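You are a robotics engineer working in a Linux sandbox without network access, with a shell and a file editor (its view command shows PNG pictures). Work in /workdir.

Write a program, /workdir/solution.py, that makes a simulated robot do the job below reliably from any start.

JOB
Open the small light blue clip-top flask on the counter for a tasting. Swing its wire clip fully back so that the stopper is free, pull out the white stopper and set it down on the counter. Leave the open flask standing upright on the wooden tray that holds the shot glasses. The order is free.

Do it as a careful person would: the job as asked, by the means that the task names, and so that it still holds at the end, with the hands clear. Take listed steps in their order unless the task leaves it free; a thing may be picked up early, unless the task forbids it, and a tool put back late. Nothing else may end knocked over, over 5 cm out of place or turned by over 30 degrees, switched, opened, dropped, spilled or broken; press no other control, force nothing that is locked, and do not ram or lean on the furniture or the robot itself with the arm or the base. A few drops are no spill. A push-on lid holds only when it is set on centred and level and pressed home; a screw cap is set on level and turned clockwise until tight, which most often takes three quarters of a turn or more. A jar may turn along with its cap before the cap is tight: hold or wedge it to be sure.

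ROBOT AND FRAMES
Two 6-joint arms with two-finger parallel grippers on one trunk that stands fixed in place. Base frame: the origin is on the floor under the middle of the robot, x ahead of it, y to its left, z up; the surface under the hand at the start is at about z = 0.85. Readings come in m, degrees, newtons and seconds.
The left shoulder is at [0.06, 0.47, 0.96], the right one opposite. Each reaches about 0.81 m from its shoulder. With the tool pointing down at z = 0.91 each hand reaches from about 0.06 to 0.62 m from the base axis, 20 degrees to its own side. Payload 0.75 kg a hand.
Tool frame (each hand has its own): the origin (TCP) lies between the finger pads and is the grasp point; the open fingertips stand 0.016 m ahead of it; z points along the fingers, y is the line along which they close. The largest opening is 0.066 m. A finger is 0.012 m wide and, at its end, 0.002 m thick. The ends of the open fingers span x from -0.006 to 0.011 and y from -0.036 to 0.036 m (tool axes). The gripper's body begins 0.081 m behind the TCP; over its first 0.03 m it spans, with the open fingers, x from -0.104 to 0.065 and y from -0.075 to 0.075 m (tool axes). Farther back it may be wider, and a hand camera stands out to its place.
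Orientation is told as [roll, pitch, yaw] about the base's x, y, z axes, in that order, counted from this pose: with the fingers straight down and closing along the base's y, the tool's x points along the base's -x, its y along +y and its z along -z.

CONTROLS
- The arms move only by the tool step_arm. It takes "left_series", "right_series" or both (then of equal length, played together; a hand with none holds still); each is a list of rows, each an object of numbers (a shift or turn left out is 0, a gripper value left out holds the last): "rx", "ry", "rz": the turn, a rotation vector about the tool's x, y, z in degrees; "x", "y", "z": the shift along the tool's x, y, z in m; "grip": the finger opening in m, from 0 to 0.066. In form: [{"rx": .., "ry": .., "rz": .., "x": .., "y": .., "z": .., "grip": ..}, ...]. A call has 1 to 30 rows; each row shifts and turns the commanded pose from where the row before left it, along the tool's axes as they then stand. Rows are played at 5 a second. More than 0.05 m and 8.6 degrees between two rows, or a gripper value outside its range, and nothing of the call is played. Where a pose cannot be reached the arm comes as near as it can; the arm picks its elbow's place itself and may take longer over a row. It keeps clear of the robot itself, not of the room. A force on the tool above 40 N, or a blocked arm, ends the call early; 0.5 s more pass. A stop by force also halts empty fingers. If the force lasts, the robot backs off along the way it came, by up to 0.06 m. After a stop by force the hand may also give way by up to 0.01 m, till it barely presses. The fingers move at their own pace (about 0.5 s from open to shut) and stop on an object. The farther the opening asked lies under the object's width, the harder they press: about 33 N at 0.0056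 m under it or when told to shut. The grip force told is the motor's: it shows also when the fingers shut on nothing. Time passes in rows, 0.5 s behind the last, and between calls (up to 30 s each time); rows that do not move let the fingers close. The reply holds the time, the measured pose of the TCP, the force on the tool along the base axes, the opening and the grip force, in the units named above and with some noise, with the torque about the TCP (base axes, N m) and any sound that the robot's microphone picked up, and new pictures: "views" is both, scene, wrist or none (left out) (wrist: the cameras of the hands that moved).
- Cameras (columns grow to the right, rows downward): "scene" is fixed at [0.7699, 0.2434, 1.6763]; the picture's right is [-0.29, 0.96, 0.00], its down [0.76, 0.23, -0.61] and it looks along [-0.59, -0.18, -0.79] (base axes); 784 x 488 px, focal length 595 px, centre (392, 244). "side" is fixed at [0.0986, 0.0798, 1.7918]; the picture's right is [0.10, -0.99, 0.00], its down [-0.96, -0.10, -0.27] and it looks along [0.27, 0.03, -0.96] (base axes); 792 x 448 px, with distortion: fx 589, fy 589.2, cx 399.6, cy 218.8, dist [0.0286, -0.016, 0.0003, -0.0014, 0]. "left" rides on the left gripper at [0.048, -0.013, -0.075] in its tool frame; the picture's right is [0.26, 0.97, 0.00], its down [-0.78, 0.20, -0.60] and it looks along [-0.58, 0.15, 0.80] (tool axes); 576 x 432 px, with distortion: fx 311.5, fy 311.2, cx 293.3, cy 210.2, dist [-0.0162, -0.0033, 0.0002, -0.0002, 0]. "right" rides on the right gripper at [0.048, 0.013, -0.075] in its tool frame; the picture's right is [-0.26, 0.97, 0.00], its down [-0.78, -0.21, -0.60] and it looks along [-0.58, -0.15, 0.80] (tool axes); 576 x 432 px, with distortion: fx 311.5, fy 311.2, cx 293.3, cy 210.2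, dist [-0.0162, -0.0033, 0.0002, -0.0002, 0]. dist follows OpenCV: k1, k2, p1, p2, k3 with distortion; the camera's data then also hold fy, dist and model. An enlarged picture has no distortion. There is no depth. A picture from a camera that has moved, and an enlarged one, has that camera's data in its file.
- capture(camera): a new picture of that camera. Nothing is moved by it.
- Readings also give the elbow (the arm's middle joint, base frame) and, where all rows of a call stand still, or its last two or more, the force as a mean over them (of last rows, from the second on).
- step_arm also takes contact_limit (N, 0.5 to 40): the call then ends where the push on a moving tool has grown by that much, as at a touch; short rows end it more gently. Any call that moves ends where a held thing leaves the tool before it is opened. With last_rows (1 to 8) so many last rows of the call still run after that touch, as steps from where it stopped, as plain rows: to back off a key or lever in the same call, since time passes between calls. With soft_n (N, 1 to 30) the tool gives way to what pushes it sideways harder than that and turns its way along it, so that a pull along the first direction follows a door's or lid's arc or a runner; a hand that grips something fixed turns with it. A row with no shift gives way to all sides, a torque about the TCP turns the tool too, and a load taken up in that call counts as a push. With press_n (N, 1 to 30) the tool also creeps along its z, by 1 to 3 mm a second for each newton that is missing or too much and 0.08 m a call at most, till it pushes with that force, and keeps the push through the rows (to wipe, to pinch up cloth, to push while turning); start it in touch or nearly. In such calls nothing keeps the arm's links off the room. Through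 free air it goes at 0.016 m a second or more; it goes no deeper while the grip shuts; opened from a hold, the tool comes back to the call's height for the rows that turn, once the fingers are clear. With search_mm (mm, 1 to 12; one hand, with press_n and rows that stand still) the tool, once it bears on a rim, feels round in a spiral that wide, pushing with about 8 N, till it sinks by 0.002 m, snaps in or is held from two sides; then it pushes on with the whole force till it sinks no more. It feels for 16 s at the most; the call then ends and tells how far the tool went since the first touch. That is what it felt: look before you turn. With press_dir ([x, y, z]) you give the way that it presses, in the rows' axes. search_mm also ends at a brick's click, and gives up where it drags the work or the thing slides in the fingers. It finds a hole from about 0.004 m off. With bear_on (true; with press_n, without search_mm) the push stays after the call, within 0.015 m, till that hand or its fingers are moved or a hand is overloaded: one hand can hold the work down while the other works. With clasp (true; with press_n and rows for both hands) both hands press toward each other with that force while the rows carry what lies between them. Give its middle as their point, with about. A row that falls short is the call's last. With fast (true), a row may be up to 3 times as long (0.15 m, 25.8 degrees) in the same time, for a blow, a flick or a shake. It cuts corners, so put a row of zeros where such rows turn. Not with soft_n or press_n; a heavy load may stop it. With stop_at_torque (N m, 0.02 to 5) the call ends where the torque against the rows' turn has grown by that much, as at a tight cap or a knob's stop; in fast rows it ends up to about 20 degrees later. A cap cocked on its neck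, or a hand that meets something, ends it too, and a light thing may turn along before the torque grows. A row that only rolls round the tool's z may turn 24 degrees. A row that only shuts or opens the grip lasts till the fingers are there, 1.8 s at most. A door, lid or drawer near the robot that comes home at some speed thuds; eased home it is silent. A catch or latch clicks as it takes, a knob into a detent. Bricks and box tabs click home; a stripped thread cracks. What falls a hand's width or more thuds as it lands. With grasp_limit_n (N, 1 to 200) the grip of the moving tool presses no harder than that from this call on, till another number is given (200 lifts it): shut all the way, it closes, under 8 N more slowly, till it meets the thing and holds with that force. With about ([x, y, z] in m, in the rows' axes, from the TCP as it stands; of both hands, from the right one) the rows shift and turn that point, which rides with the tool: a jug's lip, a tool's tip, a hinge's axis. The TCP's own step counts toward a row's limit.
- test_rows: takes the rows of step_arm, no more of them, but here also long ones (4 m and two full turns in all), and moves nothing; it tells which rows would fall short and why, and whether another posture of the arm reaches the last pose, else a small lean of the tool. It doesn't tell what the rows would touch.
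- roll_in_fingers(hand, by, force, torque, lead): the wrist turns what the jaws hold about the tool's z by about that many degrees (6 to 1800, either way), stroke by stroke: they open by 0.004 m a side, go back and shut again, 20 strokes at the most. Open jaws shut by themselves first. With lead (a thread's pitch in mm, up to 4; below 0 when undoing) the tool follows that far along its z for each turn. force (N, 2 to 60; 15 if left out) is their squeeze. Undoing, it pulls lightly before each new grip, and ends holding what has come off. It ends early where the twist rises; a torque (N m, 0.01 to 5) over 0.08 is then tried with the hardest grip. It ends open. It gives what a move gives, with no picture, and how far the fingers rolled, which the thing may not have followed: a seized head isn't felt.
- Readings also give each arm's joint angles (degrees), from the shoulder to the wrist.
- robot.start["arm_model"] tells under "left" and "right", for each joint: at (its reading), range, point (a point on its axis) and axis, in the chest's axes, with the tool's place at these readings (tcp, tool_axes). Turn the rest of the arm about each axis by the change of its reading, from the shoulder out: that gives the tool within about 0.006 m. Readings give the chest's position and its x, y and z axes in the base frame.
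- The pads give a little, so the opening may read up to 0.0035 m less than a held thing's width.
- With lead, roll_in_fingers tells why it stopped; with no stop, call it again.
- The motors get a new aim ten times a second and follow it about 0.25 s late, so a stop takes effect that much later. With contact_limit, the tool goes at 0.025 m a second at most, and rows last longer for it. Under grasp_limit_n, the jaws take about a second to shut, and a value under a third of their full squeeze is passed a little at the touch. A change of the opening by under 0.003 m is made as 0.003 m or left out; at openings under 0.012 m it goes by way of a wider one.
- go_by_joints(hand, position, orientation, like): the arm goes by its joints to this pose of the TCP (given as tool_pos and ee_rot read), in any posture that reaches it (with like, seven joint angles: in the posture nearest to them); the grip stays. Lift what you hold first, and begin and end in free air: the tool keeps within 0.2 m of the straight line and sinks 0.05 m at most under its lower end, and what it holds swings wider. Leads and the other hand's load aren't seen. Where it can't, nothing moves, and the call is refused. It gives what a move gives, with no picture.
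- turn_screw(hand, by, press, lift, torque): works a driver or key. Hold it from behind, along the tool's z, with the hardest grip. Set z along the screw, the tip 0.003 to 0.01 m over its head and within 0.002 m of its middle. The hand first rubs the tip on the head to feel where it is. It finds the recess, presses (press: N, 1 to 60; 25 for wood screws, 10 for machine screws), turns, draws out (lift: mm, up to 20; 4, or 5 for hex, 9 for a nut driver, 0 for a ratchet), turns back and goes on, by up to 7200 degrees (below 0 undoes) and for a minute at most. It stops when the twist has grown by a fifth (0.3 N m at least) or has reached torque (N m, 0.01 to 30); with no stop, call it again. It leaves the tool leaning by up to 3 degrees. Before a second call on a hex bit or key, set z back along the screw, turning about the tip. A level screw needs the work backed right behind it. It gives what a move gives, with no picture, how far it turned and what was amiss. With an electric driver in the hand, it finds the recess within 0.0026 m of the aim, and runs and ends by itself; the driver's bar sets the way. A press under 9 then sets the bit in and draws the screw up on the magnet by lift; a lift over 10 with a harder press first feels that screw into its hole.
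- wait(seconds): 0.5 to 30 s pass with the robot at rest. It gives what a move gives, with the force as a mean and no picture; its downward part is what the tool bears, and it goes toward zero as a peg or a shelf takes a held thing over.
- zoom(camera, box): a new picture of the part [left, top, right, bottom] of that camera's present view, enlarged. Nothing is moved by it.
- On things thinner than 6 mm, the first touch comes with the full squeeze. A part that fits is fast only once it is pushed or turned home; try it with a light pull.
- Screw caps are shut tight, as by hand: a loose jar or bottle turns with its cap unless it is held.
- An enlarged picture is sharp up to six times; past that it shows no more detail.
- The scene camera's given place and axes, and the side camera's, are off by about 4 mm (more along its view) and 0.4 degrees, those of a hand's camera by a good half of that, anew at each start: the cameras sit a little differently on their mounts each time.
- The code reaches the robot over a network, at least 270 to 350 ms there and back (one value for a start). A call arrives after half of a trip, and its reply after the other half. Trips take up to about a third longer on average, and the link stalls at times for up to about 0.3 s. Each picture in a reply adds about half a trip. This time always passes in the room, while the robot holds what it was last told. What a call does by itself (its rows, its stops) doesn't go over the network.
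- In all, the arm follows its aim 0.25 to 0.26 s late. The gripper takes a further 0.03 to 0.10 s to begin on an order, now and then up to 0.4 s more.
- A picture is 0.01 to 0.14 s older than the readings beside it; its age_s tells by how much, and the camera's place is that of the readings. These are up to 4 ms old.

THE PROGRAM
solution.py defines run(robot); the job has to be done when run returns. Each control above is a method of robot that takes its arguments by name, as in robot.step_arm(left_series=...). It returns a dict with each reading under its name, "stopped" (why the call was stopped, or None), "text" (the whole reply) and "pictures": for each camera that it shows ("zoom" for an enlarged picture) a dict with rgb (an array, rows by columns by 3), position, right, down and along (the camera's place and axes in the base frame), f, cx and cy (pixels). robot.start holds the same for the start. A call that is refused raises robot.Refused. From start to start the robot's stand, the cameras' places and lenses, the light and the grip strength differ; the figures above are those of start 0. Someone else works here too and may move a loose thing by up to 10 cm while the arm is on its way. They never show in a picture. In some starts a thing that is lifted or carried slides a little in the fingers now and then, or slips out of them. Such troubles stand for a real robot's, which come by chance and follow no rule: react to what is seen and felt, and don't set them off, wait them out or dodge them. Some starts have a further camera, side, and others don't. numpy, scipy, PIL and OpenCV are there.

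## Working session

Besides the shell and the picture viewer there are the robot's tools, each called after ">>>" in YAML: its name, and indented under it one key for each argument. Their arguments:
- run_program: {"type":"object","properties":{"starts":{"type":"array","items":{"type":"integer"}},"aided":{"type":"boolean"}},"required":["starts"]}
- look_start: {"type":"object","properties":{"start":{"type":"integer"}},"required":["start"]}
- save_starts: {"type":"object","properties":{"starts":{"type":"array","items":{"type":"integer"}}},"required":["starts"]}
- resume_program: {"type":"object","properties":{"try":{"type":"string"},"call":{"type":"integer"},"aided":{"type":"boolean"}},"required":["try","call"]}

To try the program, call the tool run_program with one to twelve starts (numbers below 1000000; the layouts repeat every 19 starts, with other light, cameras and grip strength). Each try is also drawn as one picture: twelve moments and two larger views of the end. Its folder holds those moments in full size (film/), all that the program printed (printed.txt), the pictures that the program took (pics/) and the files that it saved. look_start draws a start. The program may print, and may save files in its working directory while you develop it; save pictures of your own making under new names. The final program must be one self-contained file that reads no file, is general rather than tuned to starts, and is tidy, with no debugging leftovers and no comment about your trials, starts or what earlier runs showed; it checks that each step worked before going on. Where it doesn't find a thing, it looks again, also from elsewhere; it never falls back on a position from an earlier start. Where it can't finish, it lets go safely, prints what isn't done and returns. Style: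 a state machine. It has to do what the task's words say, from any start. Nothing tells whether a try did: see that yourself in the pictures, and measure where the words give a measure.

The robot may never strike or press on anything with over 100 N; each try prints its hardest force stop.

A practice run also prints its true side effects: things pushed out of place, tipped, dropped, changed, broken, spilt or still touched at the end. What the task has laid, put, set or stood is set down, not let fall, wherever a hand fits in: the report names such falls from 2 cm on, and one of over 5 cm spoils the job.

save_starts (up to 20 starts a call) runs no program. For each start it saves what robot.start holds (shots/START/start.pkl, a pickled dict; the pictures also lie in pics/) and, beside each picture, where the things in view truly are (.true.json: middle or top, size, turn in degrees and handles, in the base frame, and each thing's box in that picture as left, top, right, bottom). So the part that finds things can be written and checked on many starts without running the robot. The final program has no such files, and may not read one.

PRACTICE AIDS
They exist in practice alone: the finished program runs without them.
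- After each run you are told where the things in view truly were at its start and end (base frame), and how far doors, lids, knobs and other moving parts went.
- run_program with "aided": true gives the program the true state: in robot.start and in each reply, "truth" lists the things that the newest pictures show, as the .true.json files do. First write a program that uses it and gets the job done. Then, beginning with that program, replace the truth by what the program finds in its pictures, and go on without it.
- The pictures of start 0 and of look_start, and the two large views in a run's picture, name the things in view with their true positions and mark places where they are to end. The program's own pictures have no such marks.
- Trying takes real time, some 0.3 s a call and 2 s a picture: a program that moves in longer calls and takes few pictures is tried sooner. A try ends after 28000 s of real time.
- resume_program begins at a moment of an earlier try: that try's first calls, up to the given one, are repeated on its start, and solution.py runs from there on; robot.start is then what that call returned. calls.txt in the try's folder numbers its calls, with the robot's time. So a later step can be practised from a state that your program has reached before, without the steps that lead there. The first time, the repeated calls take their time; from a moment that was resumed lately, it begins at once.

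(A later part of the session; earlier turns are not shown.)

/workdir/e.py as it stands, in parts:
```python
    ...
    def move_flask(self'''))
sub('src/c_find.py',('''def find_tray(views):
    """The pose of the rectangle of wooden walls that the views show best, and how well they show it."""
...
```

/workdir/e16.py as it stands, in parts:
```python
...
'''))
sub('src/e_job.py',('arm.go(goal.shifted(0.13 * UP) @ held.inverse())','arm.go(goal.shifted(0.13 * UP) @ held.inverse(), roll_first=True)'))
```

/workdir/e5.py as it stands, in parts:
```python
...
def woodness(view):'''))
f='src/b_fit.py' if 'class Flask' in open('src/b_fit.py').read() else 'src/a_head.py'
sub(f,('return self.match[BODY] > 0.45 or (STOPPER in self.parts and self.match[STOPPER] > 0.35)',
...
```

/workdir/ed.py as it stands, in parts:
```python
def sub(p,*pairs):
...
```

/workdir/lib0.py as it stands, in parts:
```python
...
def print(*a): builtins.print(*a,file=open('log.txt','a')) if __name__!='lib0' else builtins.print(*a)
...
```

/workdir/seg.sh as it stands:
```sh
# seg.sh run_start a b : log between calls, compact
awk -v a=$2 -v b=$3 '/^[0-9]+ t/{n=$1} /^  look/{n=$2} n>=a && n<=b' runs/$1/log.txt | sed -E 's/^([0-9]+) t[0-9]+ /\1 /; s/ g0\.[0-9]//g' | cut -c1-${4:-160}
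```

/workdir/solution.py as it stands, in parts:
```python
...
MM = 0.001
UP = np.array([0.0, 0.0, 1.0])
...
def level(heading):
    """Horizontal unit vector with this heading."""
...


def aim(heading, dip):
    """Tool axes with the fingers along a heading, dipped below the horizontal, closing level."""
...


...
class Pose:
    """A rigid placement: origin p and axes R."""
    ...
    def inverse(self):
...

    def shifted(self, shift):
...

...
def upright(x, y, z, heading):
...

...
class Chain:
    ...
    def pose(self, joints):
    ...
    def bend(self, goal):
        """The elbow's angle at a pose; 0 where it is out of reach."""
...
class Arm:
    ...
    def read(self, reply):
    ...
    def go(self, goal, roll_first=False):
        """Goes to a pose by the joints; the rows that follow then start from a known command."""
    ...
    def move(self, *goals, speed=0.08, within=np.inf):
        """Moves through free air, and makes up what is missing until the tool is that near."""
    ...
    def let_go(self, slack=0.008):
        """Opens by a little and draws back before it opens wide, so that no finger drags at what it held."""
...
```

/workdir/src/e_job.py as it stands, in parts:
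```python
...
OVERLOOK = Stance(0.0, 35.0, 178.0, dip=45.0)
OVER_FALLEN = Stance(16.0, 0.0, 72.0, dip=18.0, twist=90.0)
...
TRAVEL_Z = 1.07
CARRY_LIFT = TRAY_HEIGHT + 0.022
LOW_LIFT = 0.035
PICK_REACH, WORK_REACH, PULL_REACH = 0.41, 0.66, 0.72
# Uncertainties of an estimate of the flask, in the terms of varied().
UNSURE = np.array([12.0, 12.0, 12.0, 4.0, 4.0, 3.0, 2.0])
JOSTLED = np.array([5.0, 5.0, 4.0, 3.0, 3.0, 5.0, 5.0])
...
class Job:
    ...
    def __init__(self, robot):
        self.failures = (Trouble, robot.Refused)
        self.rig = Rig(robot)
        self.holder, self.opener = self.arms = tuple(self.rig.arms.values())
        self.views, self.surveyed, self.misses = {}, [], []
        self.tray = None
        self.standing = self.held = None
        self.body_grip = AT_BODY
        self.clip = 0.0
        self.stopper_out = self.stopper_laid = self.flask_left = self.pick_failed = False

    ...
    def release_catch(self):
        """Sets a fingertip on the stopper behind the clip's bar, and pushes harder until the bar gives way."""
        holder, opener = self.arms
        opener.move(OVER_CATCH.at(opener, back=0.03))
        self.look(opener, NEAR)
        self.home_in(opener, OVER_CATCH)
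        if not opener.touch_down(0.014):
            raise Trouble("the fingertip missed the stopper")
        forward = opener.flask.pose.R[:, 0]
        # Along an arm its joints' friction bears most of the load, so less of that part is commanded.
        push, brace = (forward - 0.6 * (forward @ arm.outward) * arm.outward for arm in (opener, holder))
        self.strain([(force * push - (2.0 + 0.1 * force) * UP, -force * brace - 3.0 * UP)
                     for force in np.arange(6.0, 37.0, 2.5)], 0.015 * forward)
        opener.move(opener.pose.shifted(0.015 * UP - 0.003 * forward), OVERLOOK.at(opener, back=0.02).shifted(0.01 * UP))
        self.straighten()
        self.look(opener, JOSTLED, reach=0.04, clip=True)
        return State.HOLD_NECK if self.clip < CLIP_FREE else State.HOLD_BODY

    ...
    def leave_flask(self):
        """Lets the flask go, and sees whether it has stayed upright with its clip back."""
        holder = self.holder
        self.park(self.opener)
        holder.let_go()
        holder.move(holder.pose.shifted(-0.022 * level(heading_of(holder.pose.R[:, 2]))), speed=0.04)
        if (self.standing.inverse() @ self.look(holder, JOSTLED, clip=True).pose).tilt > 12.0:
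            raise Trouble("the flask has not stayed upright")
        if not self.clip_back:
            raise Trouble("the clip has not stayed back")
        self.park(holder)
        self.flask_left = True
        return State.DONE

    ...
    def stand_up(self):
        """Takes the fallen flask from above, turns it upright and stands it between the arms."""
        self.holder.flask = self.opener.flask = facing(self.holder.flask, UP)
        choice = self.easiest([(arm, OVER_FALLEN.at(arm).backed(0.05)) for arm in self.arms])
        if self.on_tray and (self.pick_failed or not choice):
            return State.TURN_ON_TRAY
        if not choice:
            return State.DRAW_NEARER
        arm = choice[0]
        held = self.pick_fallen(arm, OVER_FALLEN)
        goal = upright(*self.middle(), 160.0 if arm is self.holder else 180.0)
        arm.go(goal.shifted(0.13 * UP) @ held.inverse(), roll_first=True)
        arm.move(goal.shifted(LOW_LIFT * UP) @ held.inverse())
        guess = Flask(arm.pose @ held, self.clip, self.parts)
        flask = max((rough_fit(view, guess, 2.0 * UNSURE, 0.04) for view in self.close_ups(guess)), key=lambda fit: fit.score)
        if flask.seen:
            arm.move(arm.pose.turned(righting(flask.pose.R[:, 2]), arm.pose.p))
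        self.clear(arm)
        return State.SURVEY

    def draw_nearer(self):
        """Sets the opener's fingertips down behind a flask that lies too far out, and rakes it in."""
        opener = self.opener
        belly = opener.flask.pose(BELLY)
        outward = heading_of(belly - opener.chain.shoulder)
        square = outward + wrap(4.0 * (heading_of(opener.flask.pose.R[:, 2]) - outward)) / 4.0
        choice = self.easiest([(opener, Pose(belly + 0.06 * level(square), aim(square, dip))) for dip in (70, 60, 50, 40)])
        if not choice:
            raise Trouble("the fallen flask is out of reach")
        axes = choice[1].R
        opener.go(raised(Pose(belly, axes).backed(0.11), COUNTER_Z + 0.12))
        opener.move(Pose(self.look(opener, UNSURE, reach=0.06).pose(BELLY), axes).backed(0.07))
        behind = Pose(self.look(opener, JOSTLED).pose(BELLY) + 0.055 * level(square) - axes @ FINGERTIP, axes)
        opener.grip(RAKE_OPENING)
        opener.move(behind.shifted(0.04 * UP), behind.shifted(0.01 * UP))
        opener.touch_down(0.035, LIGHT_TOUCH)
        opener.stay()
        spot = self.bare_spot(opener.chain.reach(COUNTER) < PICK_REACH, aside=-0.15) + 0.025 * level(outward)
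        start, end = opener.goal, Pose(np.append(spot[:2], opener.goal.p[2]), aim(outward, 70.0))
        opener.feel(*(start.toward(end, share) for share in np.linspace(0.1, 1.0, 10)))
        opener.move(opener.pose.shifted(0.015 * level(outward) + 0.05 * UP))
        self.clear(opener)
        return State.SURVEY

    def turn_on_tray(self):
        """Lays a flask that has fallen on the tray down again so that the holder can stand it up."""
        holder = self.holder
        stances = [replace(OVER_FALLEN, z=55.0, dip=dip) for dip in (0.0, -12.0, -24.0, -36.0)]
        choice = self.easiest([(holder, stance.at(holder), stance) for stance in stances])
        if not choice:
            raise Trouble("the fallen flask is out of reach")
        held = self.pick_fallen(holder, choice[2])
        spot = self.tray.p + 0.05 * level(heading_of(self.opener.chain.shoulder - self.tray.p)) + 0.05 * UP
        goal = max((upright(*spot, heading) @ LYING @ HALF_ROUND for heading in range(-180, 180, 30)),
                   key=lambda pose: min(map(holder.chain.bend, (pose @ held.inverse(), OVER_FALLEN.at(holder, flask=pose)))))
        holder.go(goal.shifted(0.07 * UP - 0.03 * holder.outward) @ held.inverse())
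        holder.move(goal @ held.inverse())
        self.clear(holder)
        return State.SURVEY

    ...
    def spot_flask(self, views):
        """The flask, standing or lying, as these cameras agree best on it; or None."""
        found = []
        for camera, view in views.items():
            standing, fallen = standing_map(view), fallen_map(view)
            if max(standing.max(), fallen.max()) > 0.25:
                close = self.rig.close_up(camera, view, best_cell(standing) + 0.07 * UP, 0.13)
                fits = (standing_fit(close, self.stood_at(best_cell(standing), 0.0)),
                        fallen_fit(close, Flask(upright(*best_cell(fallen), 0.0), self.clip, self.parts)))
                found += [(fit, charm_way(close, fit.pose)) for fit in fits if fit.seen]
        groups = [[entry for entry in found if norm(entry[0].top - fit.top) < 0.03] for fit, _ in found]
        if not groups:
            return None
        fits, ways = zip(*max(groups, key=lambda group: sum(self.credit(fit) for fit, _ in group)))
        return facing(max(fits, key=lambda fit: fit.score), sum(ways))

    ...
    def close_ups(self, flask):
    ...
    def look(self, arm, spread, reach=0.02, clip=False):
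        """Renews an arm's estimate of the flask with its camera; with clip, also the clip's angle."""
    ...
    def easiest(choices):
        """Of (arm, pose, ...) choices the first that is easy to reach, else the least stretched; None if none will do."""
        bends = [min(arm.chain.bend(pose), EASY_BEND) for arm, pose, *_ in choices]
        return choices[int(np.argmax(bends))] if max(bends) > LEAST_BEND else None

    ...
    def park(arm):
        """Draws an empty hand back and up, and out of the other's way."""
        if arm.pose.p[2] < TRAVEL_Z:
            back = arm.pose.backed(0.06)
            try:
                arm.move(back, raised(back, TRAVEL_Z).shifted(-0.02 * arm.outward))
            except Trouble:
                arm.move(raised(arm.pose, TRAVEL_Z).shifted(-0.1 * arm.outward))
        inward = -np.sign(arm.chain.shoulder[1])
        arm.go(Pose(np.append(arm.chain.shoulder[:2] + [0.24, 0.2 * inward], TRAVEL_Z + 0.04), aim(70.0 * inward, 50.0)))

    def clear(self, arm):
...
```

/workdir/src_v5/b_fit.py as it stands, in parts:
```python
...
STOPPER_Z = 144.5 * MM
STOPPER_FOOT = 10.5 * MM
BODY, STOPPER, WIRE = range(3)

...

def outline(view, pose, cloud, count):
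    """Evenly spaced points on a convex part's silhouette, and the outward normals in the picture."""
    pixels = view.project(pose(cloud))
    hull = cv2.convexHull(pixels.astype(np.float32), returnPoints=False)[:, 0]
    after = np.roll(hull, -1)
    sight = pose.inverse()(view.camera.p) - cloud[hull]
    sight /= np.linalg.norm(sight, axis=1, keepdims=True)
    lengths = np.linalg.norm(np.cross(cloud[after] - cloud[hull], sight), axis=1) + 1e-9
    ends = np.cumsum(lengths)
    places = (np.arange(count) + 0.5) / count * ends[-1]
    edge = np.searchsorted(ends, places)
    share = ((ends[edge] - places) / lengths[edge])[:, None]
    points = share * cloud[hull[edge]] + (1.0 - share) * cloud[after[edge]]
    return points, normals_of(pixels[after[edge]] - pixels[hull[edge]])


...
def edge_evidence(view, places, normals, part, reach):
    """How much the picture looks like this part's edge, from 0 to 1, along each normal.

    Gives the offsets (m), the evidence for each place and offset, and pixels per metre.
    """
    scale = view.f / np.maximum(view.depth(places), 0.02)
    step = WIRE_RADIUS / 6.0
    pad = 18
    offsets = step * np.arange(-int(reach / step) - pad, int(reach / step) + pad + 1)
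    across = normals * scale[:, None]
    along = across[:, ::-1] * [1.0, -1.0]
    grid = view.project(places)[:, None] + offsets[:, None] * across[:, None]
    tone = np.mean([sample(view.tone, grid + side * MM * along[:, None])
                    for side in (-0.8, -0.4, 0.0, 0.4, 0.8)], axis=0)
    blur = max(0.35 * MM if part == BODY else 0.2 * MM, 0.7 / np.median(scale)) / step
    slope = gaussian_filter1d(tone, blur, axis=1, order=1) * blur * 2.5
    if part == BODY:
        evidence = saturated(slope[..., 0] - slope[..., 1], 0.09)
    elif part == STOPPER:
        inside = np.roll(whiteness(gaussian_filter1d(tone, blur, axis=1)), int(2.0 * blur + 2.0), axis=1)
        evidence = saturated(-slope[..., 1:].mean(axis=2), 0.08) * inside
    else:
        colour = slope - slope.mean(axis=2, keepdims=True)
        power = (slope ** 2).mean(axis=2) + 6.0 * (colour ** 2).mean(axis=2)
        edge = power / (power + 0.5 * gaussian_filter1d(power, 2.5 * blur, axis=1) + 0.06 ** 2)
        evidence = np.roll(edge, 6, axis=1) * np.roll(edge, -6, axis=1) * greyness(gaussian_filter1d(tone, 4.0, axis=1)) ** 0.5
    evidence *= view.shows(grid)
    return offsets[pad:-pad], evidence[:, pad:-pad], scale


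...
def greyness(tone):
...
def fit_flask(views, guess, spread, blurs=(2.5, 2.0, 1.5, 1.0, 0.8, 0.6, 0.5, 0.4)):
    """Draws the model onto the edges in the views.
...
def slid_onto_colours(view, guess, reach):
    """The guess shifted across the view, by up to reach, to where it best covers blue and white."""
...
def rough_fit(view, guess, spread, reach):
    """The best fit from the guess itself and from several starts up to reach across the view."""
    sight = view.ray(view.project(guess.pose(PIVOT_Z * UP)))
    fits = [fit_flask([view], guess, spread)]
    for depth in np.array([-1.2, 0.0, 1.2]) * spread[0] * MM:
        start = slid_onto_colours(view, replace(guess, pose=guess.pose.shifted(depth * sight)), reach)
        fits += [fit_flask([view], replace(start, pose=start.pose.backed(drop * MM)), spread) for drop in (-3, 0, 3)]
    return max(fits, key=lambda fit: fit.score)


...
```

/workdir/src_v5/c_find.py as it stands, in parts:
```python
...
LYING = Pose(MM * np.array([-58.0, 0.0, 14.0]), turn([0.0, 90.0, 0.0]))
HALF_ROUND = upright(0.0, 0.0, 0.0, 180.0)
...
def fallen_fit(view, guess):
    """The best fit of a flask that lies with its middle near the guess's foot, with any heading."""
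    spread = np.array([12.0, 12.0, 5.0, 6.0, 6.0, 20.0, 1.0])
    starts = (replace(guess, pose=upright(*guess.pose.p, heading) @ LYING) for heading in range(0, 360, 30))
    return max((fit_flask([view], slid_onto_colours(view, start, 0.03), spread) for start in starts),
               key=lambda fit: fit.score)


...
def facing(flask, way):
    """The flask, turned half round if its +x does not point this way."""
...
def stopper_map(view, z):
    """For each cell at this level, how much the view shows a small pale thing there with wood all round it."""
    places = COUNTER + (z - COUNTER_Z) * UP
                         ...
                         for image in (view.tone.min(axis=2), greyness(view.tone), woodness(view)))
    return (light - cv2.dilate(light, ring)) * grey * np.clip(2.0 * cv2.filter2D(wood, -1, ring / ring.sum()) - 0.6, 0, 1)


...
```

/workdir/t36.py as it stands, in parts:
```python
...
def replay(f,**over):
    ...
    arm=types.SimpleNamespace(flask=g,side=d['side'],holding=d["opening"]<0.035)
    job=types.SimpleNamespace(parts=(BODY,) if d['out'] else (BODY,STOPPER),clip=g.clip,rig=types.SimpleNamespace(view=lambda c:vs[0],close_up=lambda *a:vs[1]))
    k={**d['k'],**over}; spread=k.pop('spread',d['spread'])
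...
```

```bash
cd /workdir && sh seg.sh 046_start58 92 113 170; echo; sh seg.sh 046_start57 162 184 210; sed -i 's/job=types.SimpleNamespace(parts/job=types.SimpleNamespace(misses=[],parts/' t36.py; python3 t36.py 046_start58:112
```

```text
92 L3 [431 -59 969] j(81 74 27 -90) F[-13 -9 0] w13.3 g21.1 R3 [388 -40 1010] j(85 42 54 -72) F[13 1 0] w61.8 g7.9 | f[426 -41 920] y-83 t4 c0.3 s[425 -41 992] 4 
93 L3 [431 -58 969] j(81 74 27 -90) F[-13 -10 -1] w13.3 g21.8 R3 [388 -40 1010] j(85 42 54 -72) F[18 4 2] w62.1 g8.3 | f[427 -41 920] y-83 t4 c0.3 s[425 -41 992] 4 
94 L3 [432 -58 969] j(81 74 27 -90) F[-21 -5 1] w13.6 g21.6 R3 [388 -40 1010] j(85 42 54 -72) F[19 2 -0] w62.9 g9.5 | f[427 -40 920] y-82 t5 c0.3 s[425 -41 992] 4 
95 L3 [437 -55 969] j(81 75 27 -91) F[-18 -12 2] w13.3 g20.7 R3 [384 -38 1010] j(85 42 54 -72) F[18 2 1] w63.2 g10.6 | f[432 -38 920] y-80 t4 c14.4 s[431 -37 992] 4 
96 L13 [444 -50 969] j(81 76 26 -92) F[8 -4 -2] w13.3 g20.9 R13 [386 -38 1011] j(84 41 55 -72) F[-3 -6 -4] w58.0 | f[439 -33 920] y-79 t4 c13.3 s[437 -33 992] 4 
97 R6 [420 -90 1033] j(83 42 61 -76) F[15 12 1] w58.3 | f[434 -37 921] y-80 t4 c13.2 s[432 -37 992] 4 
  look 99 l d [1.4 5.6 -2.6] r [-3.0 2.7 0.1] m 67 10 22 clip 1 tool [-1.6 21.8 118.5] h99
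100 L5 [422 -65 973] j(79 63 27 -80) F[16 -16 -5] w13.3 g21.4 | f[418 -45 926] y-82 t5 c13.3 s[416 -48 997] 5 
101 L2 [422 -64 969] j(79 64 27 -81) F[-0 2 3] w13.3 g21.1 | f[418 -44 921] y-82 t5 c13.3 s[416 -48 993] 5 
102 L2 [422 -64 968] j(80 64 27 -81) F[2 -0 5] w13.3 g20.7 | f[418 -44 921] y-82 t5 c13.3 s[416 -48 992] 5 
103 L2 [423 -65 968] j(80 65 26 -82) F[2 -1 6] w13.3 g21.5 | f[419 -45 921] y-82 t5 c13.3 s[417 -48 992] 5 
104 L2 [423 -65 968] j(80 66 26 -83) F[5 -3 7] w13.0 g21.2 | f[419 -45 921] y-81 t5 c13.3 s[417 -49 992] 5 
  look 106 r d [-3.8 -1.4 -4.3] r [4.6 -2.6 3.0] m 23 69 44 clip 14 tool [-5.2 50.6 198.3] h-90
STATE hold_body call 106
107 L6 [423 -65 968] j(80 66 26 -83) F[1 -3 -2] w13.0 g20.3 | f[419 -45 921] y-81 t5 c13.3 s[417 -49 992] 5 
108 L2 [423 -65 968] j(80 66 26 -83) F[0 -2 -3] w21.2 | f[421 -41 920] y-82 t3 c13.3 s[421 -41 992] 3 
109 L5 [420 -48 979] j(84 68 27 -86) F[13 -16 -4] w21.2 | f[420 -40 920] y-82 t3 c13.3 s[420 -38 992] 3 
110 L2 [419 -48 978] j(84 68 27 -85) F[7 -11 -5] w65.8 | f[421 -41 920] y-82 t3 c13.3 s[422 -42 992] 3 
  look 112 l d [0.0 0.0 0.0] r [0.0 0.0 0.0] m 67 10 22 clip 14 tool [1.6 4.5 128.9] h99
TROUBLE hold_body the left camera does not find the flask where it was
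STATE recover call 112
113 L3 [419 -48 979] j(84 68 27 -86) F[1 -1 -2] w65.8 R3 [420 -90 1034] j(83 42 61 -76) F[7 4 2] w58.3 | f[424 -41 920] y-82 t0 c13.3 s[427 -40 991] 0 

  look 163 r d [-1.8 -0.2 -4.8] r [-0.7 1.3 6.8] m 80 68 54 clip 85 tool [28.5 30.9 159.8] h-133
164 R5 [415 140 1016] j(64 64 20 -70) F[-13 -17 1] w40.0 | f[406 156 929] y-64 t0 c84.5 s[409 157 1001] 0 
165 R2 [415 142 1016] j(64 63 20 -69) F[-12 -16 2] w40.0 | f[406 156 929] y-64 t0 c84.5 s[409 157 1001] 0 
  look 167 r d [0.5 -1.4 -2.9] r [-0.3 -0.1 0.3] m 75 49 52 clip 85 tool [4.8 4.5 152.8] h-134
168 R2 [415 140 1018] j(64 64 20 -70) F[13 16 -5] w40.0 | f[406 156 929] y-64 t0 c84.5 s[409 157 1001] 0 
169 R2 [414 141 1015] j(64 66 20 -72) F[2 3 4] w40.0 | f[406 156 929] y-64 t0 c84.5 s[409 157 1001] 0 
  look 171 r d [0.9 1.2 0.7] r [0.1 0.0 0.1] m 75 50 55 clip 85 tool [7.6 5.4 150.9] h-134
172 R2 [415 139 1012] j(65 65 20 -71) F[-1 -2 3] w18.7 g7.8 | f[406 156 929] y-64 t1 c84.5 s[409 157 1001] 1 
173 R2 [414 140 1012] j(65 65 20 -71) F[-2 -3 4] w18.0 g28.7 | f[406 156 929] y-64 t1 c84.5 s[408 157 1001] 2  heard: pop
174 L8 [394 153 950] j(130 117 28 -138) F[-1 1 4] w25.6 g32.3 R8 [414 140 1013] j(64 65 20 -70) F[4 4 -6] w18.0 g29.0 | f[406 156 930] y-64 t1 c84.5 s[408 158 1001] 2  heard: snap
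175 L3 [394 153 949] j(130 117 28 -138) F[0 1 4] w25.6 g32.4 R3 [414 140 1012] j(64 64 20 -69) F[-7 -6 -9] w18.0 g28.5 | f[406 156 929] y-64 t1 c84.5 s[407 158 1001] 2 
176 L3 [394 153 950] j(130 118 28 -138) F[0 -1 7] w25.6 g31.5 R3 [413 140 1013] j(64 65 20 -70) F[2 2 -11] w18.0 g28.5 | f[406 156 930] y-64 t2 c84.5 s[407 158 1001] 2 
177 L3 [394 153 951] j(130 118 28 -138) F[0 -1 11] w25.6 g31.8 R3 [414 141 1015] j(64 66 20 -72) F[6 6 -12] w18.0 g28.3 | f[406 156 931] y-64 t2 c84.5 s[407 159 1003] 3 
178 L3 [393 153 950] j(130 117 28 -137) F[-2 0 11] w25.6 g32.0 R3 [413 141 1014] j(64 65 20 -70) F[-2 0 -16] w18.0 g28.3 | f[405 156 930] y-64 t2 c84.5 s[406 159 1002] 2 
179 L3 [394 153 952] j(130 118 28 -138) F[1 -2 16] w25.6 g32.6 R3 [413 141 1015] j(64 66 20 -71) F[3 4 -18] w18.0 g27.9 | f[406 156 931] y-64 t2 c84.5 s[407 159 1003] 3 
180 L3 [394 153 951] j(130 118 28 -138) F[1 -2 16] w25.6 g32.7 R3 [413 141 1014] j(64 65 20 -70) F[-3 -3 -19] w18.0 g27.6 | f[406 156 931] y-64 t2 c84.5 s[407 159 1002] 3 
181 L3 [394 154 949] j(130 118 28 -138) F[5 -3 16] w25.6 g32.1 R3 [414 142 1060] j(63 67 20 -72) F[2 3 -5] w17.6 g28.1 | f[406 157 929] y-63 t2 c84.6 s[407 160 1049] 6  heard: pop
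182 L8 [394 154 949] j(130 118 28 -138) F[5 -2 -2] w25.6 g32.5 R8 [414 142 1062] j(63 68 19 -73) F[4 5 -0] w17.6 g27.7 | f[406 157 929] y-64 t2 c84.6 s[408 160 1051] 6 
STATE lay_stopper call 182
  SPOT 430 -52 850 wish 410 -50 960
183 R24 [430 -50 900] j(105 88 16 -100) F[2 1 1] w17.6 g27.5 | f[405 157 929] y-64 t2 c84.6 s[424 -42 883] 19 
184 R2 [431 -50 896] j(105 90 15 -102) F[-0 -2 4] w17.6 g28.0 | f[405 157 929] y-64 t2 c84.6 s[425 -42 878] 19 
```

View /workdir/tmp/m.png

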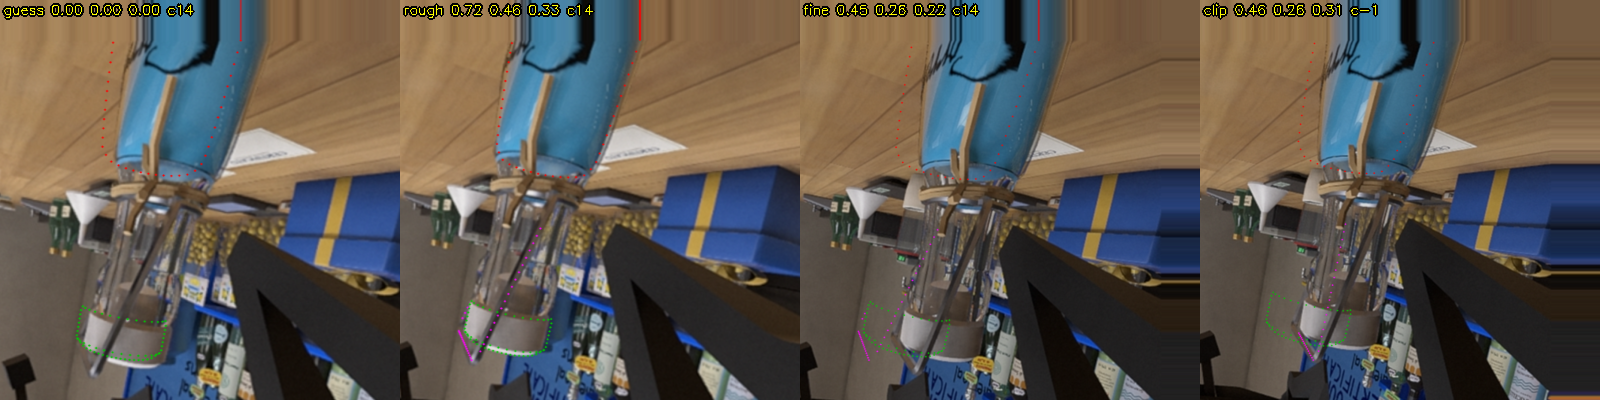

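```bash
cd /workdir && cat > e17.py <<'E'
from ed import *
sub('src/e_job.py',('''            holder.let_go()
            self.look(holder, JOSTLED)
''','''            holder.let_go()
            self.rig.robot.wait(seconds=ROCKING_TIME)
            self.look(holder, JOSTLED)
'''),
('LOW_LIFT = 0.035\n','LOW_LIFT = 0.035\nROCKING_TIME = 2.0\n'))
E
python3 e17.py
cat > lint.py <<'E'
import ast,re,collections
s=open('solution.py').read(); t=ast.parse(s)
words=collections.Counter(re.findall(r'\w+',s))
for n in ast.walk(t):
    if isinstance(n,(ast.FunctionDef,ast.ClassDef)) and words[n.name]<2 and not n.name.startswith('__'): print('unused def',n.name)
    if isinstance(n,ast.Name) and isinstance(n.ctx,ast.Store) and words[n.id]<2: print('unused name',n.id)
    if isinstance(n,ast.FunctionDef):
        st={x.id for x in ast.walk(n) if isinstance(x,ast.Name) and isinstance(x.ctx,ast.Store)}|{a.arg for a in n.args.args}
        ld={x.id for x in ast.walk(n) if isinstance(x,ast.Name) and isinstance(x.ctx,ast.Load)}
        for v in st-ld-{'_','self'}: print('unused local',n.name,v)
at=collections.Counter(n.attr for n in ast.walk(t) if isinstance(n,ast.Attribute) and isinstance(n.ctx,ast.Load))
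for n in ast.walk(t):
    if isinstance(n,ast.Attribute) and isinstance(n.ctx,ast.Store) and not at[n.attr]: print('unused attr',n.attr)
for i,l in enumerate(s.split('\n'),1):
    if len(l)>120: print('long',i,len(l),l.strip()[:70])
E
cat src/[a-e]_*.py > solution.py && python3 lint.py
```

```text
unused name STOPPER_FOOT
long 296 127 evidence = np.roll(edge, 6, axis=1) * np.roll(edge, -6, axis=1) * grey
long 533 122 return (light - cv2.dilate(light, ring)) * grey * np.clip(2.0 * cv2.fi
long 1035 121 opener.move(opener.pose.shifted(0.015 * UP - 0.003 * forward), OVERLOO
long 1188 126 flask = max((rough_fit(view, guess, 2.0 * UNSURE, 0.04) for view in se
long 1200 123 choice = self.easiest([(opener, Pose(belly + 0.06 * level(square), aim
long 1228 125 key=lambda pose: min(map(holder.chain.bend, (pose @ held.inverse(), OV
long 1339 122 """Of (arm, pose, ...) choices the first that is easy to reach, else t
long 1365 121 arm.go(Pose(np.append(arm.chain.shoulder[:2] + [0.24, 0.2 * inward], T
```

```bash
cd /workdir && cat > e18.py <<'E'
from ed import *
sub('src/b_fit.py',('STOPPER_FOOT = 10.5 * MM\n',''),
('''        evidence = np.roll(edge, 6, axis=1) * np.roll(edge, -6, axis=1) * greyness(gaussian_filter1d(tone, 4.0, axis=1)) ** 0.5
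''','''        grey = greyness(gaussian_filter1d(tone, 4.0, axis=1))
        evidence = np.roll(edge, 6, axis=1) * np.roll(edge, -6, axis=1) * np.sqrt(grey)
'''))
sub('src/c_find.py',
('''    return (light - cv2.dilate(light, ring)) * grey * np.clip(2.0 * cv2.filter2D(wood, -1, ring / ring.sum()) - 0.6, 0, 1)
''','''    wood_around = np.clip(2.0 * cv2.filter2D(wood, -1, ring / ring.sum()) - 0.6, 0, 1)
    return (light - cv2.dilate(light, ring)) * grey * wood_around
'''))
sub('src/e_job.py',
('''        opener.move(opener.pose.shifted(0.015 * UP - 0.003 * forward), OVERLOOK''','''        opener.move(opener.pose.shifted(0.015 * UP - 0.003 * forward),
                    OVERLOOK'''),
('''        flask = max((rough_fit(view, guess, 2.0 * UNSURE, 0.04) for view in self.close_ups(guess)), key=lambda fit: fit.score)
''','''        flask = best_of(rough_fit(view, guess, 2.0 * UNSURE, 0.04) for view in self.close_ups(guess))
'''),
('facing(max(fits, key=lambda fit: fit.score), sum(ways))','facing(best_of(fits), sum(ways))'),
('''        choice = self.easiest([(opener, Pose(belly + 0.06 * level(square), aim(square, dip))) for dip in (70, 60, 50, 40)])
''','''        farthest = belly + 0.06 * level(square)
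        choice = self.easiest([(opener, Pose(farthest, aim(square, dip))) for dip in (70, 60, 50, 40)])
'''),
('''        goal = max((upright(*spot, heading) @ LYING @ HALF_ROUND for heading in range(-180, 180, 30)),
                   key=lambda pose: min(map(holder.chain.bend, (pose @ held.inverse(), OVER_FALLEN.at(holder, flask=pose)))))
''','''        bend = holder.chain.bend
        goal = max((upright(*spot, heading) @ LYING @ HALF_ROUND for heading in range(-180, 180, 30)),
                   key=lambda pose: min(bend(pose @ held.inverse()), bend(OVER_FALLEN.at(holder, flask=pose))))
'''),
('''"""Of (arm, pose, ...) choices the first that is easy to reach, else the least stretched; None if none will do."""''',
 '''"""Of (arm, pose, ...) choices the first that is easy to reach, else the least stretched; or None."""'''),
('''        arm.go(Pose(np.append(arm.chain.shoulder[:2] + [0.24, 0.2 * inward], TRAVEL_Z + 0.04), aim(70.0 * inward, 50.0)))
''','''        place = np.append(arm.chain.shoulder[:2] + [0.24, 0.2 * inward], TRAVEL_Z + 0.04)
        arm.go(Pose(place, aim(70.0 * inward, 50.0)))
'''),
('self.failures = (Trouble, robot.Refused)','self.failures = (Trouble, robot.Refused, cv2.error, np.linalg.LinAlgError)'),
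)
sub('src/b_fit.py',('''    return max(fits, key=lambda fit: fit.score)
''','''    return best_of(fits)
'''),
('''def outline(view''','''def best_of(fits):
    return max(fits, key=lambda fit: fit.score)


def outline(view'''))
sub('src/c_find.py',('''    return max(fits, key=lambda fit: fit.score)
''','''    return best_of(fits)
'''),
('''    return max((fit_flask([view], slid_onto_colours(view, start, 0.03), spread) for start in starts),
               key=lambda fit: fit.score)
''','''    return best_of(fit_flask([view], slid_onto_colours(view, start, 0.03), spread) for start in starts)
'''))
E
python3 e18.py; cat src/[a-e]_*.py > solution.py && python3 lint.py && python3 -c "import solution" && grep -nE 'truth|open\(|print\(|start [0-9]' solution.py; cp solution.py tmp/clean_1.py
```

```text
969:            print(f"Not finished ({reason}):", "; ".join(part for part, done in parts.items() if not done))
976:                print(f"The {arm.side} hand could not be drawn back: {failure}")
```

>>> run_program:
  starts: [63,64,65,66,67,68,69,70,71,72]

```text
start 63: the program ran to its end; ended at 322 s after 203 calls; force stops 0; side effects: none; picture: runs/047_start63/film.png
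truly, at the start (base frame, m): wire clip middle [0.39, -0.06, 0.988], turned to 0.0 degrees (shut 0.0, open 85.0); blue clip top flask middle [0.386, -0.06, 0.92], turned -90.0 degrees; wooden tray middle [0.43, 0.2, 0.881], turned -90.0 degrees; bottle stopper middle [0.39, -0.06, 0.991], turned -90.0 degrees; shot glass middle [0.39, 0.31, 0.889], turned -90.0 degrees; shot glass middle [0.49, 0.31, 0.889], turned -90.0 degrees; certificate card middle [0.53, -0.36, 0.85], its own corners [[0.499, -0.293, 0.85], [0.485, -0.419, 0.85], [0.561, -0.427, 0.85], [0.574, -0.301, 0.85]], 100% lying open
truly, at the end (base frame, m): wire clip middle [0.396, 0.142, 0.975], turned to 85.0 degrees (shut 0.0, open 85.0); blue clip top flask middle [0.415, 0.151, 0.929], turned -66.0 degrees; wooden tray middle [0.43, 0.2, 0.881], turned -90.0 degrees; shot glass middle [0.39, 0.31, 0.889], turned -90.0 degrees; shot glass middle [0.49, 0.31, 0.889], turned -90.0 degrees; bottle stopper middle [0.446, -0.056, 0.858], turned -73.0 degrees; certificate card middle [0.53, -0.36, 0.85], its own corners [[0.499, -0.293, 0.85], [0.485, -0.419, 0.85], [0.561, -0.427, 0.85], [0.574, -0.301, 0.85]], 100% lying open; certificate card middle [0.55, -0.5, 0.85], its own corners [[0.508, -0.439, 0.85], [0.516, -0.566, 0.85], [0.592, -0.561, 0.85], [0.583, -0.434, 0.85]], 100% lying open
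truly, parts that move: wire clip turns from 0 (shut) to 85 (open) degrees: 0 at the start, 0 to 85 on the way, 85 at the end

start 64: the program ran to its end; ended at 649 s after 429 calls; force stops 0; side effects: none; picture: runs/047_start64/film.png
truly, at the start (base frame, m): wire clip middle [0.49, -0.01, 0.988], turned to 0.0 degrees (shut 0.0, open 85.0); blue clip top flask middle [0.486, -0.01, 0.92], turned -90.0 degrees; wooden tray middle [0.53, 0.25, 0.881], turned -90.0 degrees; bottle stopper middle [0.49, -0.01, 0.991], turned -90.0 degrees; shot glass middle [0.49, 0.36, 0.889], turned -90.0 degrees; shot glass middle [0.59, 0.36, 0.889], turned -90.0 degrees
truly, at the end (base frame, m): wire clip middle [0.456, 0.148, 0.975], turned to 85.0 degrees (shut 0.0, open 85.0); blue clip top flask middle [0.476, 0.154, 0.929], turned -71.0 degrees; wooden tray middle [0.53, 0.25, 0.881], turned -90.0 degrees; shot glass middle [0.49, 0.36, 0.889], turned -90.0 degrees; bottle stopper middle [0.425, -0.036, 0.858], turned -79.0 degrees; shot glass middle [0.59, 0.36, 0.889], turned -90.0 degrees; certificate card middle [0.63, -0.31, 0.85], its own corners [[0.599, -0.243, 0.85], [0.585, -0.369, 0.85], [0.661, -0.377, 0.85], [0.674, -0.251, 0.85]], 100% lying open; top base unit drawer middle [0.529, -0.355, 0.735], slid to 0.0 (shut 0.0, open 0.475)
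truly, parts that move: wire clip turns from 0 (shut) to 85 (open) degrees: 0 at the start, 0 to 85 on the way, 85 at the end; top base unit drawer slides from 0 (shut) to 475 (open) mm: 0 at the start, 0 to 0 on the way, 0 at the end; second base unit drawer slides from 0 (shut) to 475 (open) mm: 0 at the start, 0 to 0 on the way, 0 at the end

start 65: the program ran to its end; ended at 310 s after 196 calls; force stops 0; side effects: none; picture: runs/047_start65/film.png
truly, at the start (base frame, m): wire clip middle [0.44, -0.06, 0.988], turned to 0.0 degrees (shut 0.0, open 85.0); blue clip top flask middle [0.436, -0.06, 0.92], turned -90.0 degrees; wooden tray middle [0.48, 0.2, 0.881], turned -90.0 degrees; bottle stopper middle [0.44, -0.06, 0.991], turned -90.0 degrees; shot glass middle [0.44, 0.31, 0.889], turned -90.0 degrees; shot glass middle [0.54, 0.31, 0.889], turned -90.0 degrees; certificate card middle [0.58, -0.36, 0.85], its own corners [[0.549, -0.293, 0.85], [0.536, -0.419, 0.85], [0.611, -0.427, 0.85], [0.624, -0.301, 0.85]], 100% lying open
truly, at the end (base frame, m): wire clip middle [0.419, 0.124, 0.975], turned to 85.0 degrees (shut 0.0, open 85.0); blue clip top flask middle [0.439, 0.129, 0.929], turned -76.0 degrees; wooden tray middle [0.48, 0.2, 0.881], turned -90.0 degrees; shot glass middle [0.44, 0.31, 0.889], turned -90.0 degrees; shot glass middle [0.54, 0.31, 0.889], turned -90.0 degrees; bottle stopper middle [0.407, -0.052, 0.858], turned -79.0 degrees; certificate card middle [0.58, -0.36, 0.85], its own corners [[0.549, -0.293, 0.85], [0.536, -0.419, 0.85], [0.611, -0.427, 0.85], [0.624, -0.301, 0.85]], 100% lying open
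truly, parts that move: wire clip turns from 0 (shut) to 85 (open) degrees: 0 at the start, 0 to 85 on the way, 85 at the end

start 66: the program ran to its end; ended at 372 s after 243 calls; force stops 0; side effects: none; picture: runs/047_start66/film.png
truly, at the start (base frame, m): wire clip middle [0.49, -0.01, 0.988], turned to 0.0 degrees (shut 0.0, open 85.0); blue clip top flask middle [0.486, -0.01, 0.92], turned -90.0 degrees; wooden tray middle [0.53, 0.25, 0.881], turned -90.0 degrees; bottle stopper middle [0.49, -0.01, 0.991], turned -90.0 degrees; shot glass middle [0.49, 0.36, 0.889], turned -90.0 degrees; shot glass middle [0.59, 0.36, 0.889], turned -90.0 degrees
truly, at the end (base frame, m): wire clip middle [0.457, 0.148, 0.975], turned to 83.4 degrees (shut 0.0, open 85.0); blue clip top flask middle [0.474, 0.159, 0.929], turned -57.0 degrees; wooden tray middle [0.53, 0.25, 0.881], turned -90.0 degrees; shot glass middle [0.49, 0.36, 0.889], turned -90.0 degrees; bottle stopper middle [0.421, -0.043, 0.858], turned -64.0 degrees; shot glass middle [0.59, 0.36, 0.889], turned -90.0 degrees; certificate card middle [0.63, -0.31, 0.85], its own corners [[0.599, -0.243, 0.85], [0.585, -0.369, 0.85], [0.661, -0.377, 0.85], [0.674, -0.251, 0.85]], 100% lying open; top base unit drawer middle [0.529, -0.355, 0.735], slid to 0.0 (shut 0.0, open 0.475)
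truly, parts that move: wire clip turns from 0 (shut) to 85 (open) degrees: 0 at the start, 0 to 85 on the way, 83.4 at the end; top base unit drawer slides from 0 (shut) to 475 (open) mm: 0 at the start, 0 to 0 on the way, 0 at the end; second base unit drawer slides from 0 (shut) to 475 (open) mm: 0 at the start, 0 to 0 on the way, 0 at the end

start 67: the program ran to its end; ended at 353 s after 232 calls; force stops 0; side effects: none; picture: runs/047_start67/film.png
truly, at the start (base frame, m): wire clip middle [0.44, -0.06, 0.988], turned to 0.0 degrees (shut 0.0, open 85.0); blue clip top flask middle [0.436, -0.06, 0.92], turned -90.0 degrees; wooden tray middle [0.48, 0.2, 0.881], turned -90.0 degrees; bottle stopper middle [0.44, -0.06, 0.991], turned -90.0 degrees; shot glass middle [0.44, 0.31, 0.889], turned -90.0 degrees; shot glass middle [0.54, 0.31, 0.889], turned -90.0 degrees
truly, at the end (base frame, m): wire clip middle [0.42, 0.121, 0.975], turned to 85.0 degrees (shut 0.0, open 85.0); blue clip top flask middle [0.44, 0.126, 0.929], turned -76.0 degrees; wooden tray middle [0.48, 0.2, 0.881], turned -90.0 degrees; shot glass middle [0.44, 0.31, 0.889], turned -90.0 degrees; shot glass middle [0.54, 0.31, 0.889], turned -90.0 degrees; bottle stopper middle [0.376, -0.055, 0.858], turned -69.0 degrees; certificate card middle [0.58, -0.36, 0.85], its own corners [[0.549, -0.293, 0.85], [0.535, -0.419, 0.85], [0.611, -0.427, 0.85], [0.624, -0.301, 0.85]], 100% lying open
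truly, parts that move: wire clip turns from 0 (shut) to 85 (open) degrees: 0 at the start, 0 to 85 on the way, 85 at the end; top base unit drawer slides from 0 (shut) to 475 (open) mm: 0 at the start, 0 to 0 on the way, 0 at the end

start 68: the program ran to its end; ended at 399 s after 263 calls; force stops 0; side effects: none; picture: runs/047_start68/film.png
truly, at the start (base frame, m): wire clip middle [0.44, -0.06, 0.988], turned to 0.0 degrees (shut 0.0, open 85.0); blue clip top flask middle [0.436, -0.06, 0.92], turned -90.0 degrees; wooden tray middle [0.48, 0.2, 0.881], turned -90.0 degrees; bottle stopper middle [0.44, -0.06, 0.991], turned -90.0 degrees; shot glass middle [0.44, 0.31, 0.889], turned -90.0 degrees; shot glass middle [0.54, 0.31, 0.889], turned -90.0 degrees; certificate card middle [0.58, -0.36, 0.85], its own corners [[0.549, -0.293, 0.85], [0.535, -0.419, 0.85], [0.611, -0.427, 0.85], [0.624, -0.301, 0.85]], 100% lying open
truly, at the end (base frame, m): wire clip middle [0.427, 0.116, 0.975], turned to 85.0 degrees (shut 0.0, open 85.0); blue clip top flask middle [0.446, 0.123, 0.929], turned -69.0 degrees; wooden tray middle [0.48, 0.2, 0.881], turned -90.0 degrees; shot glass middle [0.44, 0.31, 0.889], turned -90.0 degrees; shot glass middle [0.54, 0.31, 0.889], turned -90.0 degrees; bottle stopper middle [0.388, -0.048, 0.858], turned -70.0 degrees; certificate card middle [0.58, -0.36, 0.85], its own corners [[0.549, -0.293, 0.85], [0.535, -0.419, 0.85], [0.611, -0.427, 0.85], [0.624, -0.301, 0.85]], 100% lying open
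truly, parts that move: wire clip turns from 0 (shut) to 85 (open) degrees: 0 at the start, 0 to 85 on the way, 85 at the end

start 69: the program ran to its end; ended at 321 s after 207 calls; force stops 0; side effects: none; picture: runs/047_start69/film.png
truly, at the start (base frame, m): wire clip middle [0.44, -0.06, 0.988], turned to 0.0 degrees (shut 0.0, open 85.0); blue clip top flask middle [0.436, -0.06, 0.92], turned -90.0 degrees; wooden tray middle [0.48, 0.2, 0.881], turned -90.0 degrees; bottle stopper middle [0.44, -0.06, 0.991], turned -90.0 degrees; shot glass middle [0.44, 0.31, 0.889], turned -90.0 degrees; shot glass middle [0.54, 0.31, 0.889], turned -90.0 degrees; certificate card middle [0.58, -0.36, 0.85], its own corners [[0.549, -0.293, 0.85], [0.536, -0.419, 0.85], [0.611, -0.427, 0.85], [0.624, -0.301, 0.85]], 100% lying open
truly, at the end (base frame, m): wire clip middle [0.427, 0.123, 0.975], turned to 85.0 degrees (shut 0.0, open 85.0); blue clip top flask middle [0.446, 0.128, 0.929], turned -74.0 degrees; wooden tray middle [0.48, 0.2, 0.881], turned -90.0 degrees; shot glass middle [0.44, 0.31, 0.889], turned -90.0 degrees; shot glass middle [0.54, 0.31, 0.889], turned -90.0 degrees; bottle stopper middle [0.421, -0.059, 0.858], turned -74.0 degrees; certificate card middle [0.58, -0.36, 0.85], its own corners [[0.549, -0.293, 0.85], [0.536, -0.419, 0.85], [0.611, -0.427, 0.85], [0.624, -0.301, 0.85]], 100% lying open
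truly, parts that move: wire clip turns from 0 (shut) to 85 (open) degrees: 0 at the start, 0 to 85 on the way, 85 at the end

start 70: the program ran to its end; ended at 312 s after 202 calls; force stops 0; side effects: none; picture: runs/047_start70/film.png
truly, at the start (base frame, m): wire clip middle [0.44, -0.06, 0.988], turned to 0.0 degrees (shut 0.0, open 85.0); blue clip top flask middle [0.436, -0.06, 0.92], turned -90.0 degrees; wooden tray middle [0.48, 0.2, 0.881], turned -90.0 degrees; bottle stopper middle [0.44, -0.06, 0.991], turned -90.0 degrees; shot glass middle [0.44, 0.31, 0.889], turned -90.0 degrees; shot glass middle [0.54, 0.31, 0.889], turned -90.0 degrees
truly, at the end (base frame, m): wire clip middle [0.421, 0.128, 0.975], turned to 84.6 degrees (shut 0.0, open 85.0); blue clip top flask middle [0.441, 0.135, 0.929], turned -71.0 degrees; wooden tray middle [0.48, 0.2, 0.881], turned -90.0 degrees; shot glass middle [0.44, 0.31, 0.889], turned -90.0 degrees; shot glass middle [0.54, 0.31, 0.889], turned -90.0 degrees; bottle stopper middle [0.416, -0.051, 0.858], turned -75.0 degrees; certificate card middle [0.58, -0.36, 0.85], its own corners [[0.549, -0.293, 0.85], [0.535, -0.419, 0.85], [0.611, -0.427, 0.85], [0.624, -0.301, 0.85]], 100% lying open; top base unit drawer middle [0.479, -0.405, 0.735], slid to 0.0 (shut 0.0, open 0.475)
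truly, parts that move: wire clip turns from 0 (shut) to 85 (open) degrees: 0 at the start, 0 to 85 on the way, 84.6 at the end; top base unit drawer slides from 0 (shut) to 475 (open) mm: 0 at the start, 0 to 0 on the way, 0 at the end; second base unit drawer slides from 0 (shut) to 475 (open) mm: 0 at the start, 0 to 0 on the way, 0 at the end

start 71: the program ran to its end; ended at 339 s after 231 calls; force stops 0; side effects: none; picture: runs/047_start71/film.png
truly, at the start (base frame, m): wire clip middle [0.44, -0.06, 0.988], turned to 0.0 degrees (shut 0.0, open 85.0); blue clip top flask middle [0.436, -0.06, 0.92], turned -90.0 degrees; wooden tray middle [0.48, 0.2, 0.881], turned -90.0 degrees; bottle stopper middle [0.44, -0.06, 0.991], turned -90.0 degrees; shot glass middle [0.44, 0.31, 0.889], turned -90.0 degrees; shot glass middle [0.54, 0.31, 0.889], turned -90.0 degrees
truly, at the end (base frame, m): wire clip middle [0.434, 0.119, 0.975], turned to 85.0 degrees (shut 0.0, open 85.0); blue clip top flask middle [0.454, 0.125, 0.929], turned -72.0 degrees; wooden tray middle [0.48, 0.2, 0.881], turned -90.0 degrees; shot glass middle [0.44, 0.31, 0.889], turned -90.0 degrees; shot glass middle [0.54, 0.31, 0.889], turned -90.0 degrees; bottle stopper middle [0.409, -0.048, 0.858], turned -74.0 degrees; certificate card middle [0.58, -0.36, 0.85], its own corners [[0.549, -0.293, 0.85], [0.535, -0.419, 0.85], [0.611, -0.427, 0.85], [0.624, -0.301, 0.85]], 100% lying open
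truly, parts that move: wire clip turns from 0 (shut) to 85 (open) degrees: 0 at the start, 0 to 85 on the way, 85 at the end; top base unit drawer slides from 0 (shut) to 475 (open) mm: 0 at the start, 0 to 0 on the way, 0 at the end; second base unit drawer slides from 0 (shut) to 475 (open) mm: 0 at the start, 0 to 0 on the way, 0 at the end

start 72: the program ran to its end; ended at 665 s after 422 calls; force stops 0; side effects: none; picture: runs/047_start72/film.png
truly, at the start (base frame, m): wire clip middle [0.44, -0.06, 0.988], turned to 0.0 degrees (shut 0.0, open 85.0); blue clip top flask middle [0.436, -0.06, 0.92], turned -90.0 degrees; wooden tray middle [0.48, 0.2, 0.881], turned -90.0 degrees; bottle stopper middle [0.44, -0.06, 0.991], turned -90.0 degrees; shot glass middle [0.44, 0.31, 0.889], turned -90.0 degrees; shot glass middle [0.54, 0.31, 0.889], turned -90.0 degrees
truly, at the end (base frame, m): wire clip middle [0.417, 0.138, 0.975], turned to 85.0 degrees (shut 0.0, open 85.0); blue clip top flask middle [0.435, 0.147, 0.929], turned -64.0 degrees; wooden tray middle [0.48, 0.2, 0.881], turned -90.0 degrees; shot glass middle [0.44, 0.31, 0.889], turned -90.0 degrees; shot glass middle [0.54, 0.31, 0.889], turned -90.0 degrees; bottle stopper middle [0.425, -0.06, 0.858], turned -73.0 degrees; certificate card middle [0.58, -0.36, 0.85], its own corners [[0.549, -0.293, 0.85], [0.535, -0.419, 0.85], [0.611, -0.427, 0.85], [0.624, -0.301, 0.85]], 100% lying open
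truly, parts that move: wire clip turns from 0 (shut) to 85 (open) degrees: 0 at the start, 0 to 85 on the way, 85 at the end; top base unit drawer slides from 0 (shut) to 475 (open) mm: 0 at the start, 0 to 0 on the way, 0 at the end
```

```bash
cd /workdir && cp -r src src_v6; cat runs/047_*/printed.txt; sed -n '20,23p' runs/047_start64/calls.txt | cut -c1-300; grep -ilE 'thud|left the tool|stopped' runs/047_*/calls.txt; grep -iE 'thud|left the tool|stopped' runs/047_*/calls.txt | cut -c1-200
```

```text
20 38.6 s zoom
21 40.0 s step_arm
22 40.4 s capture
23 41.4 s zoom
```

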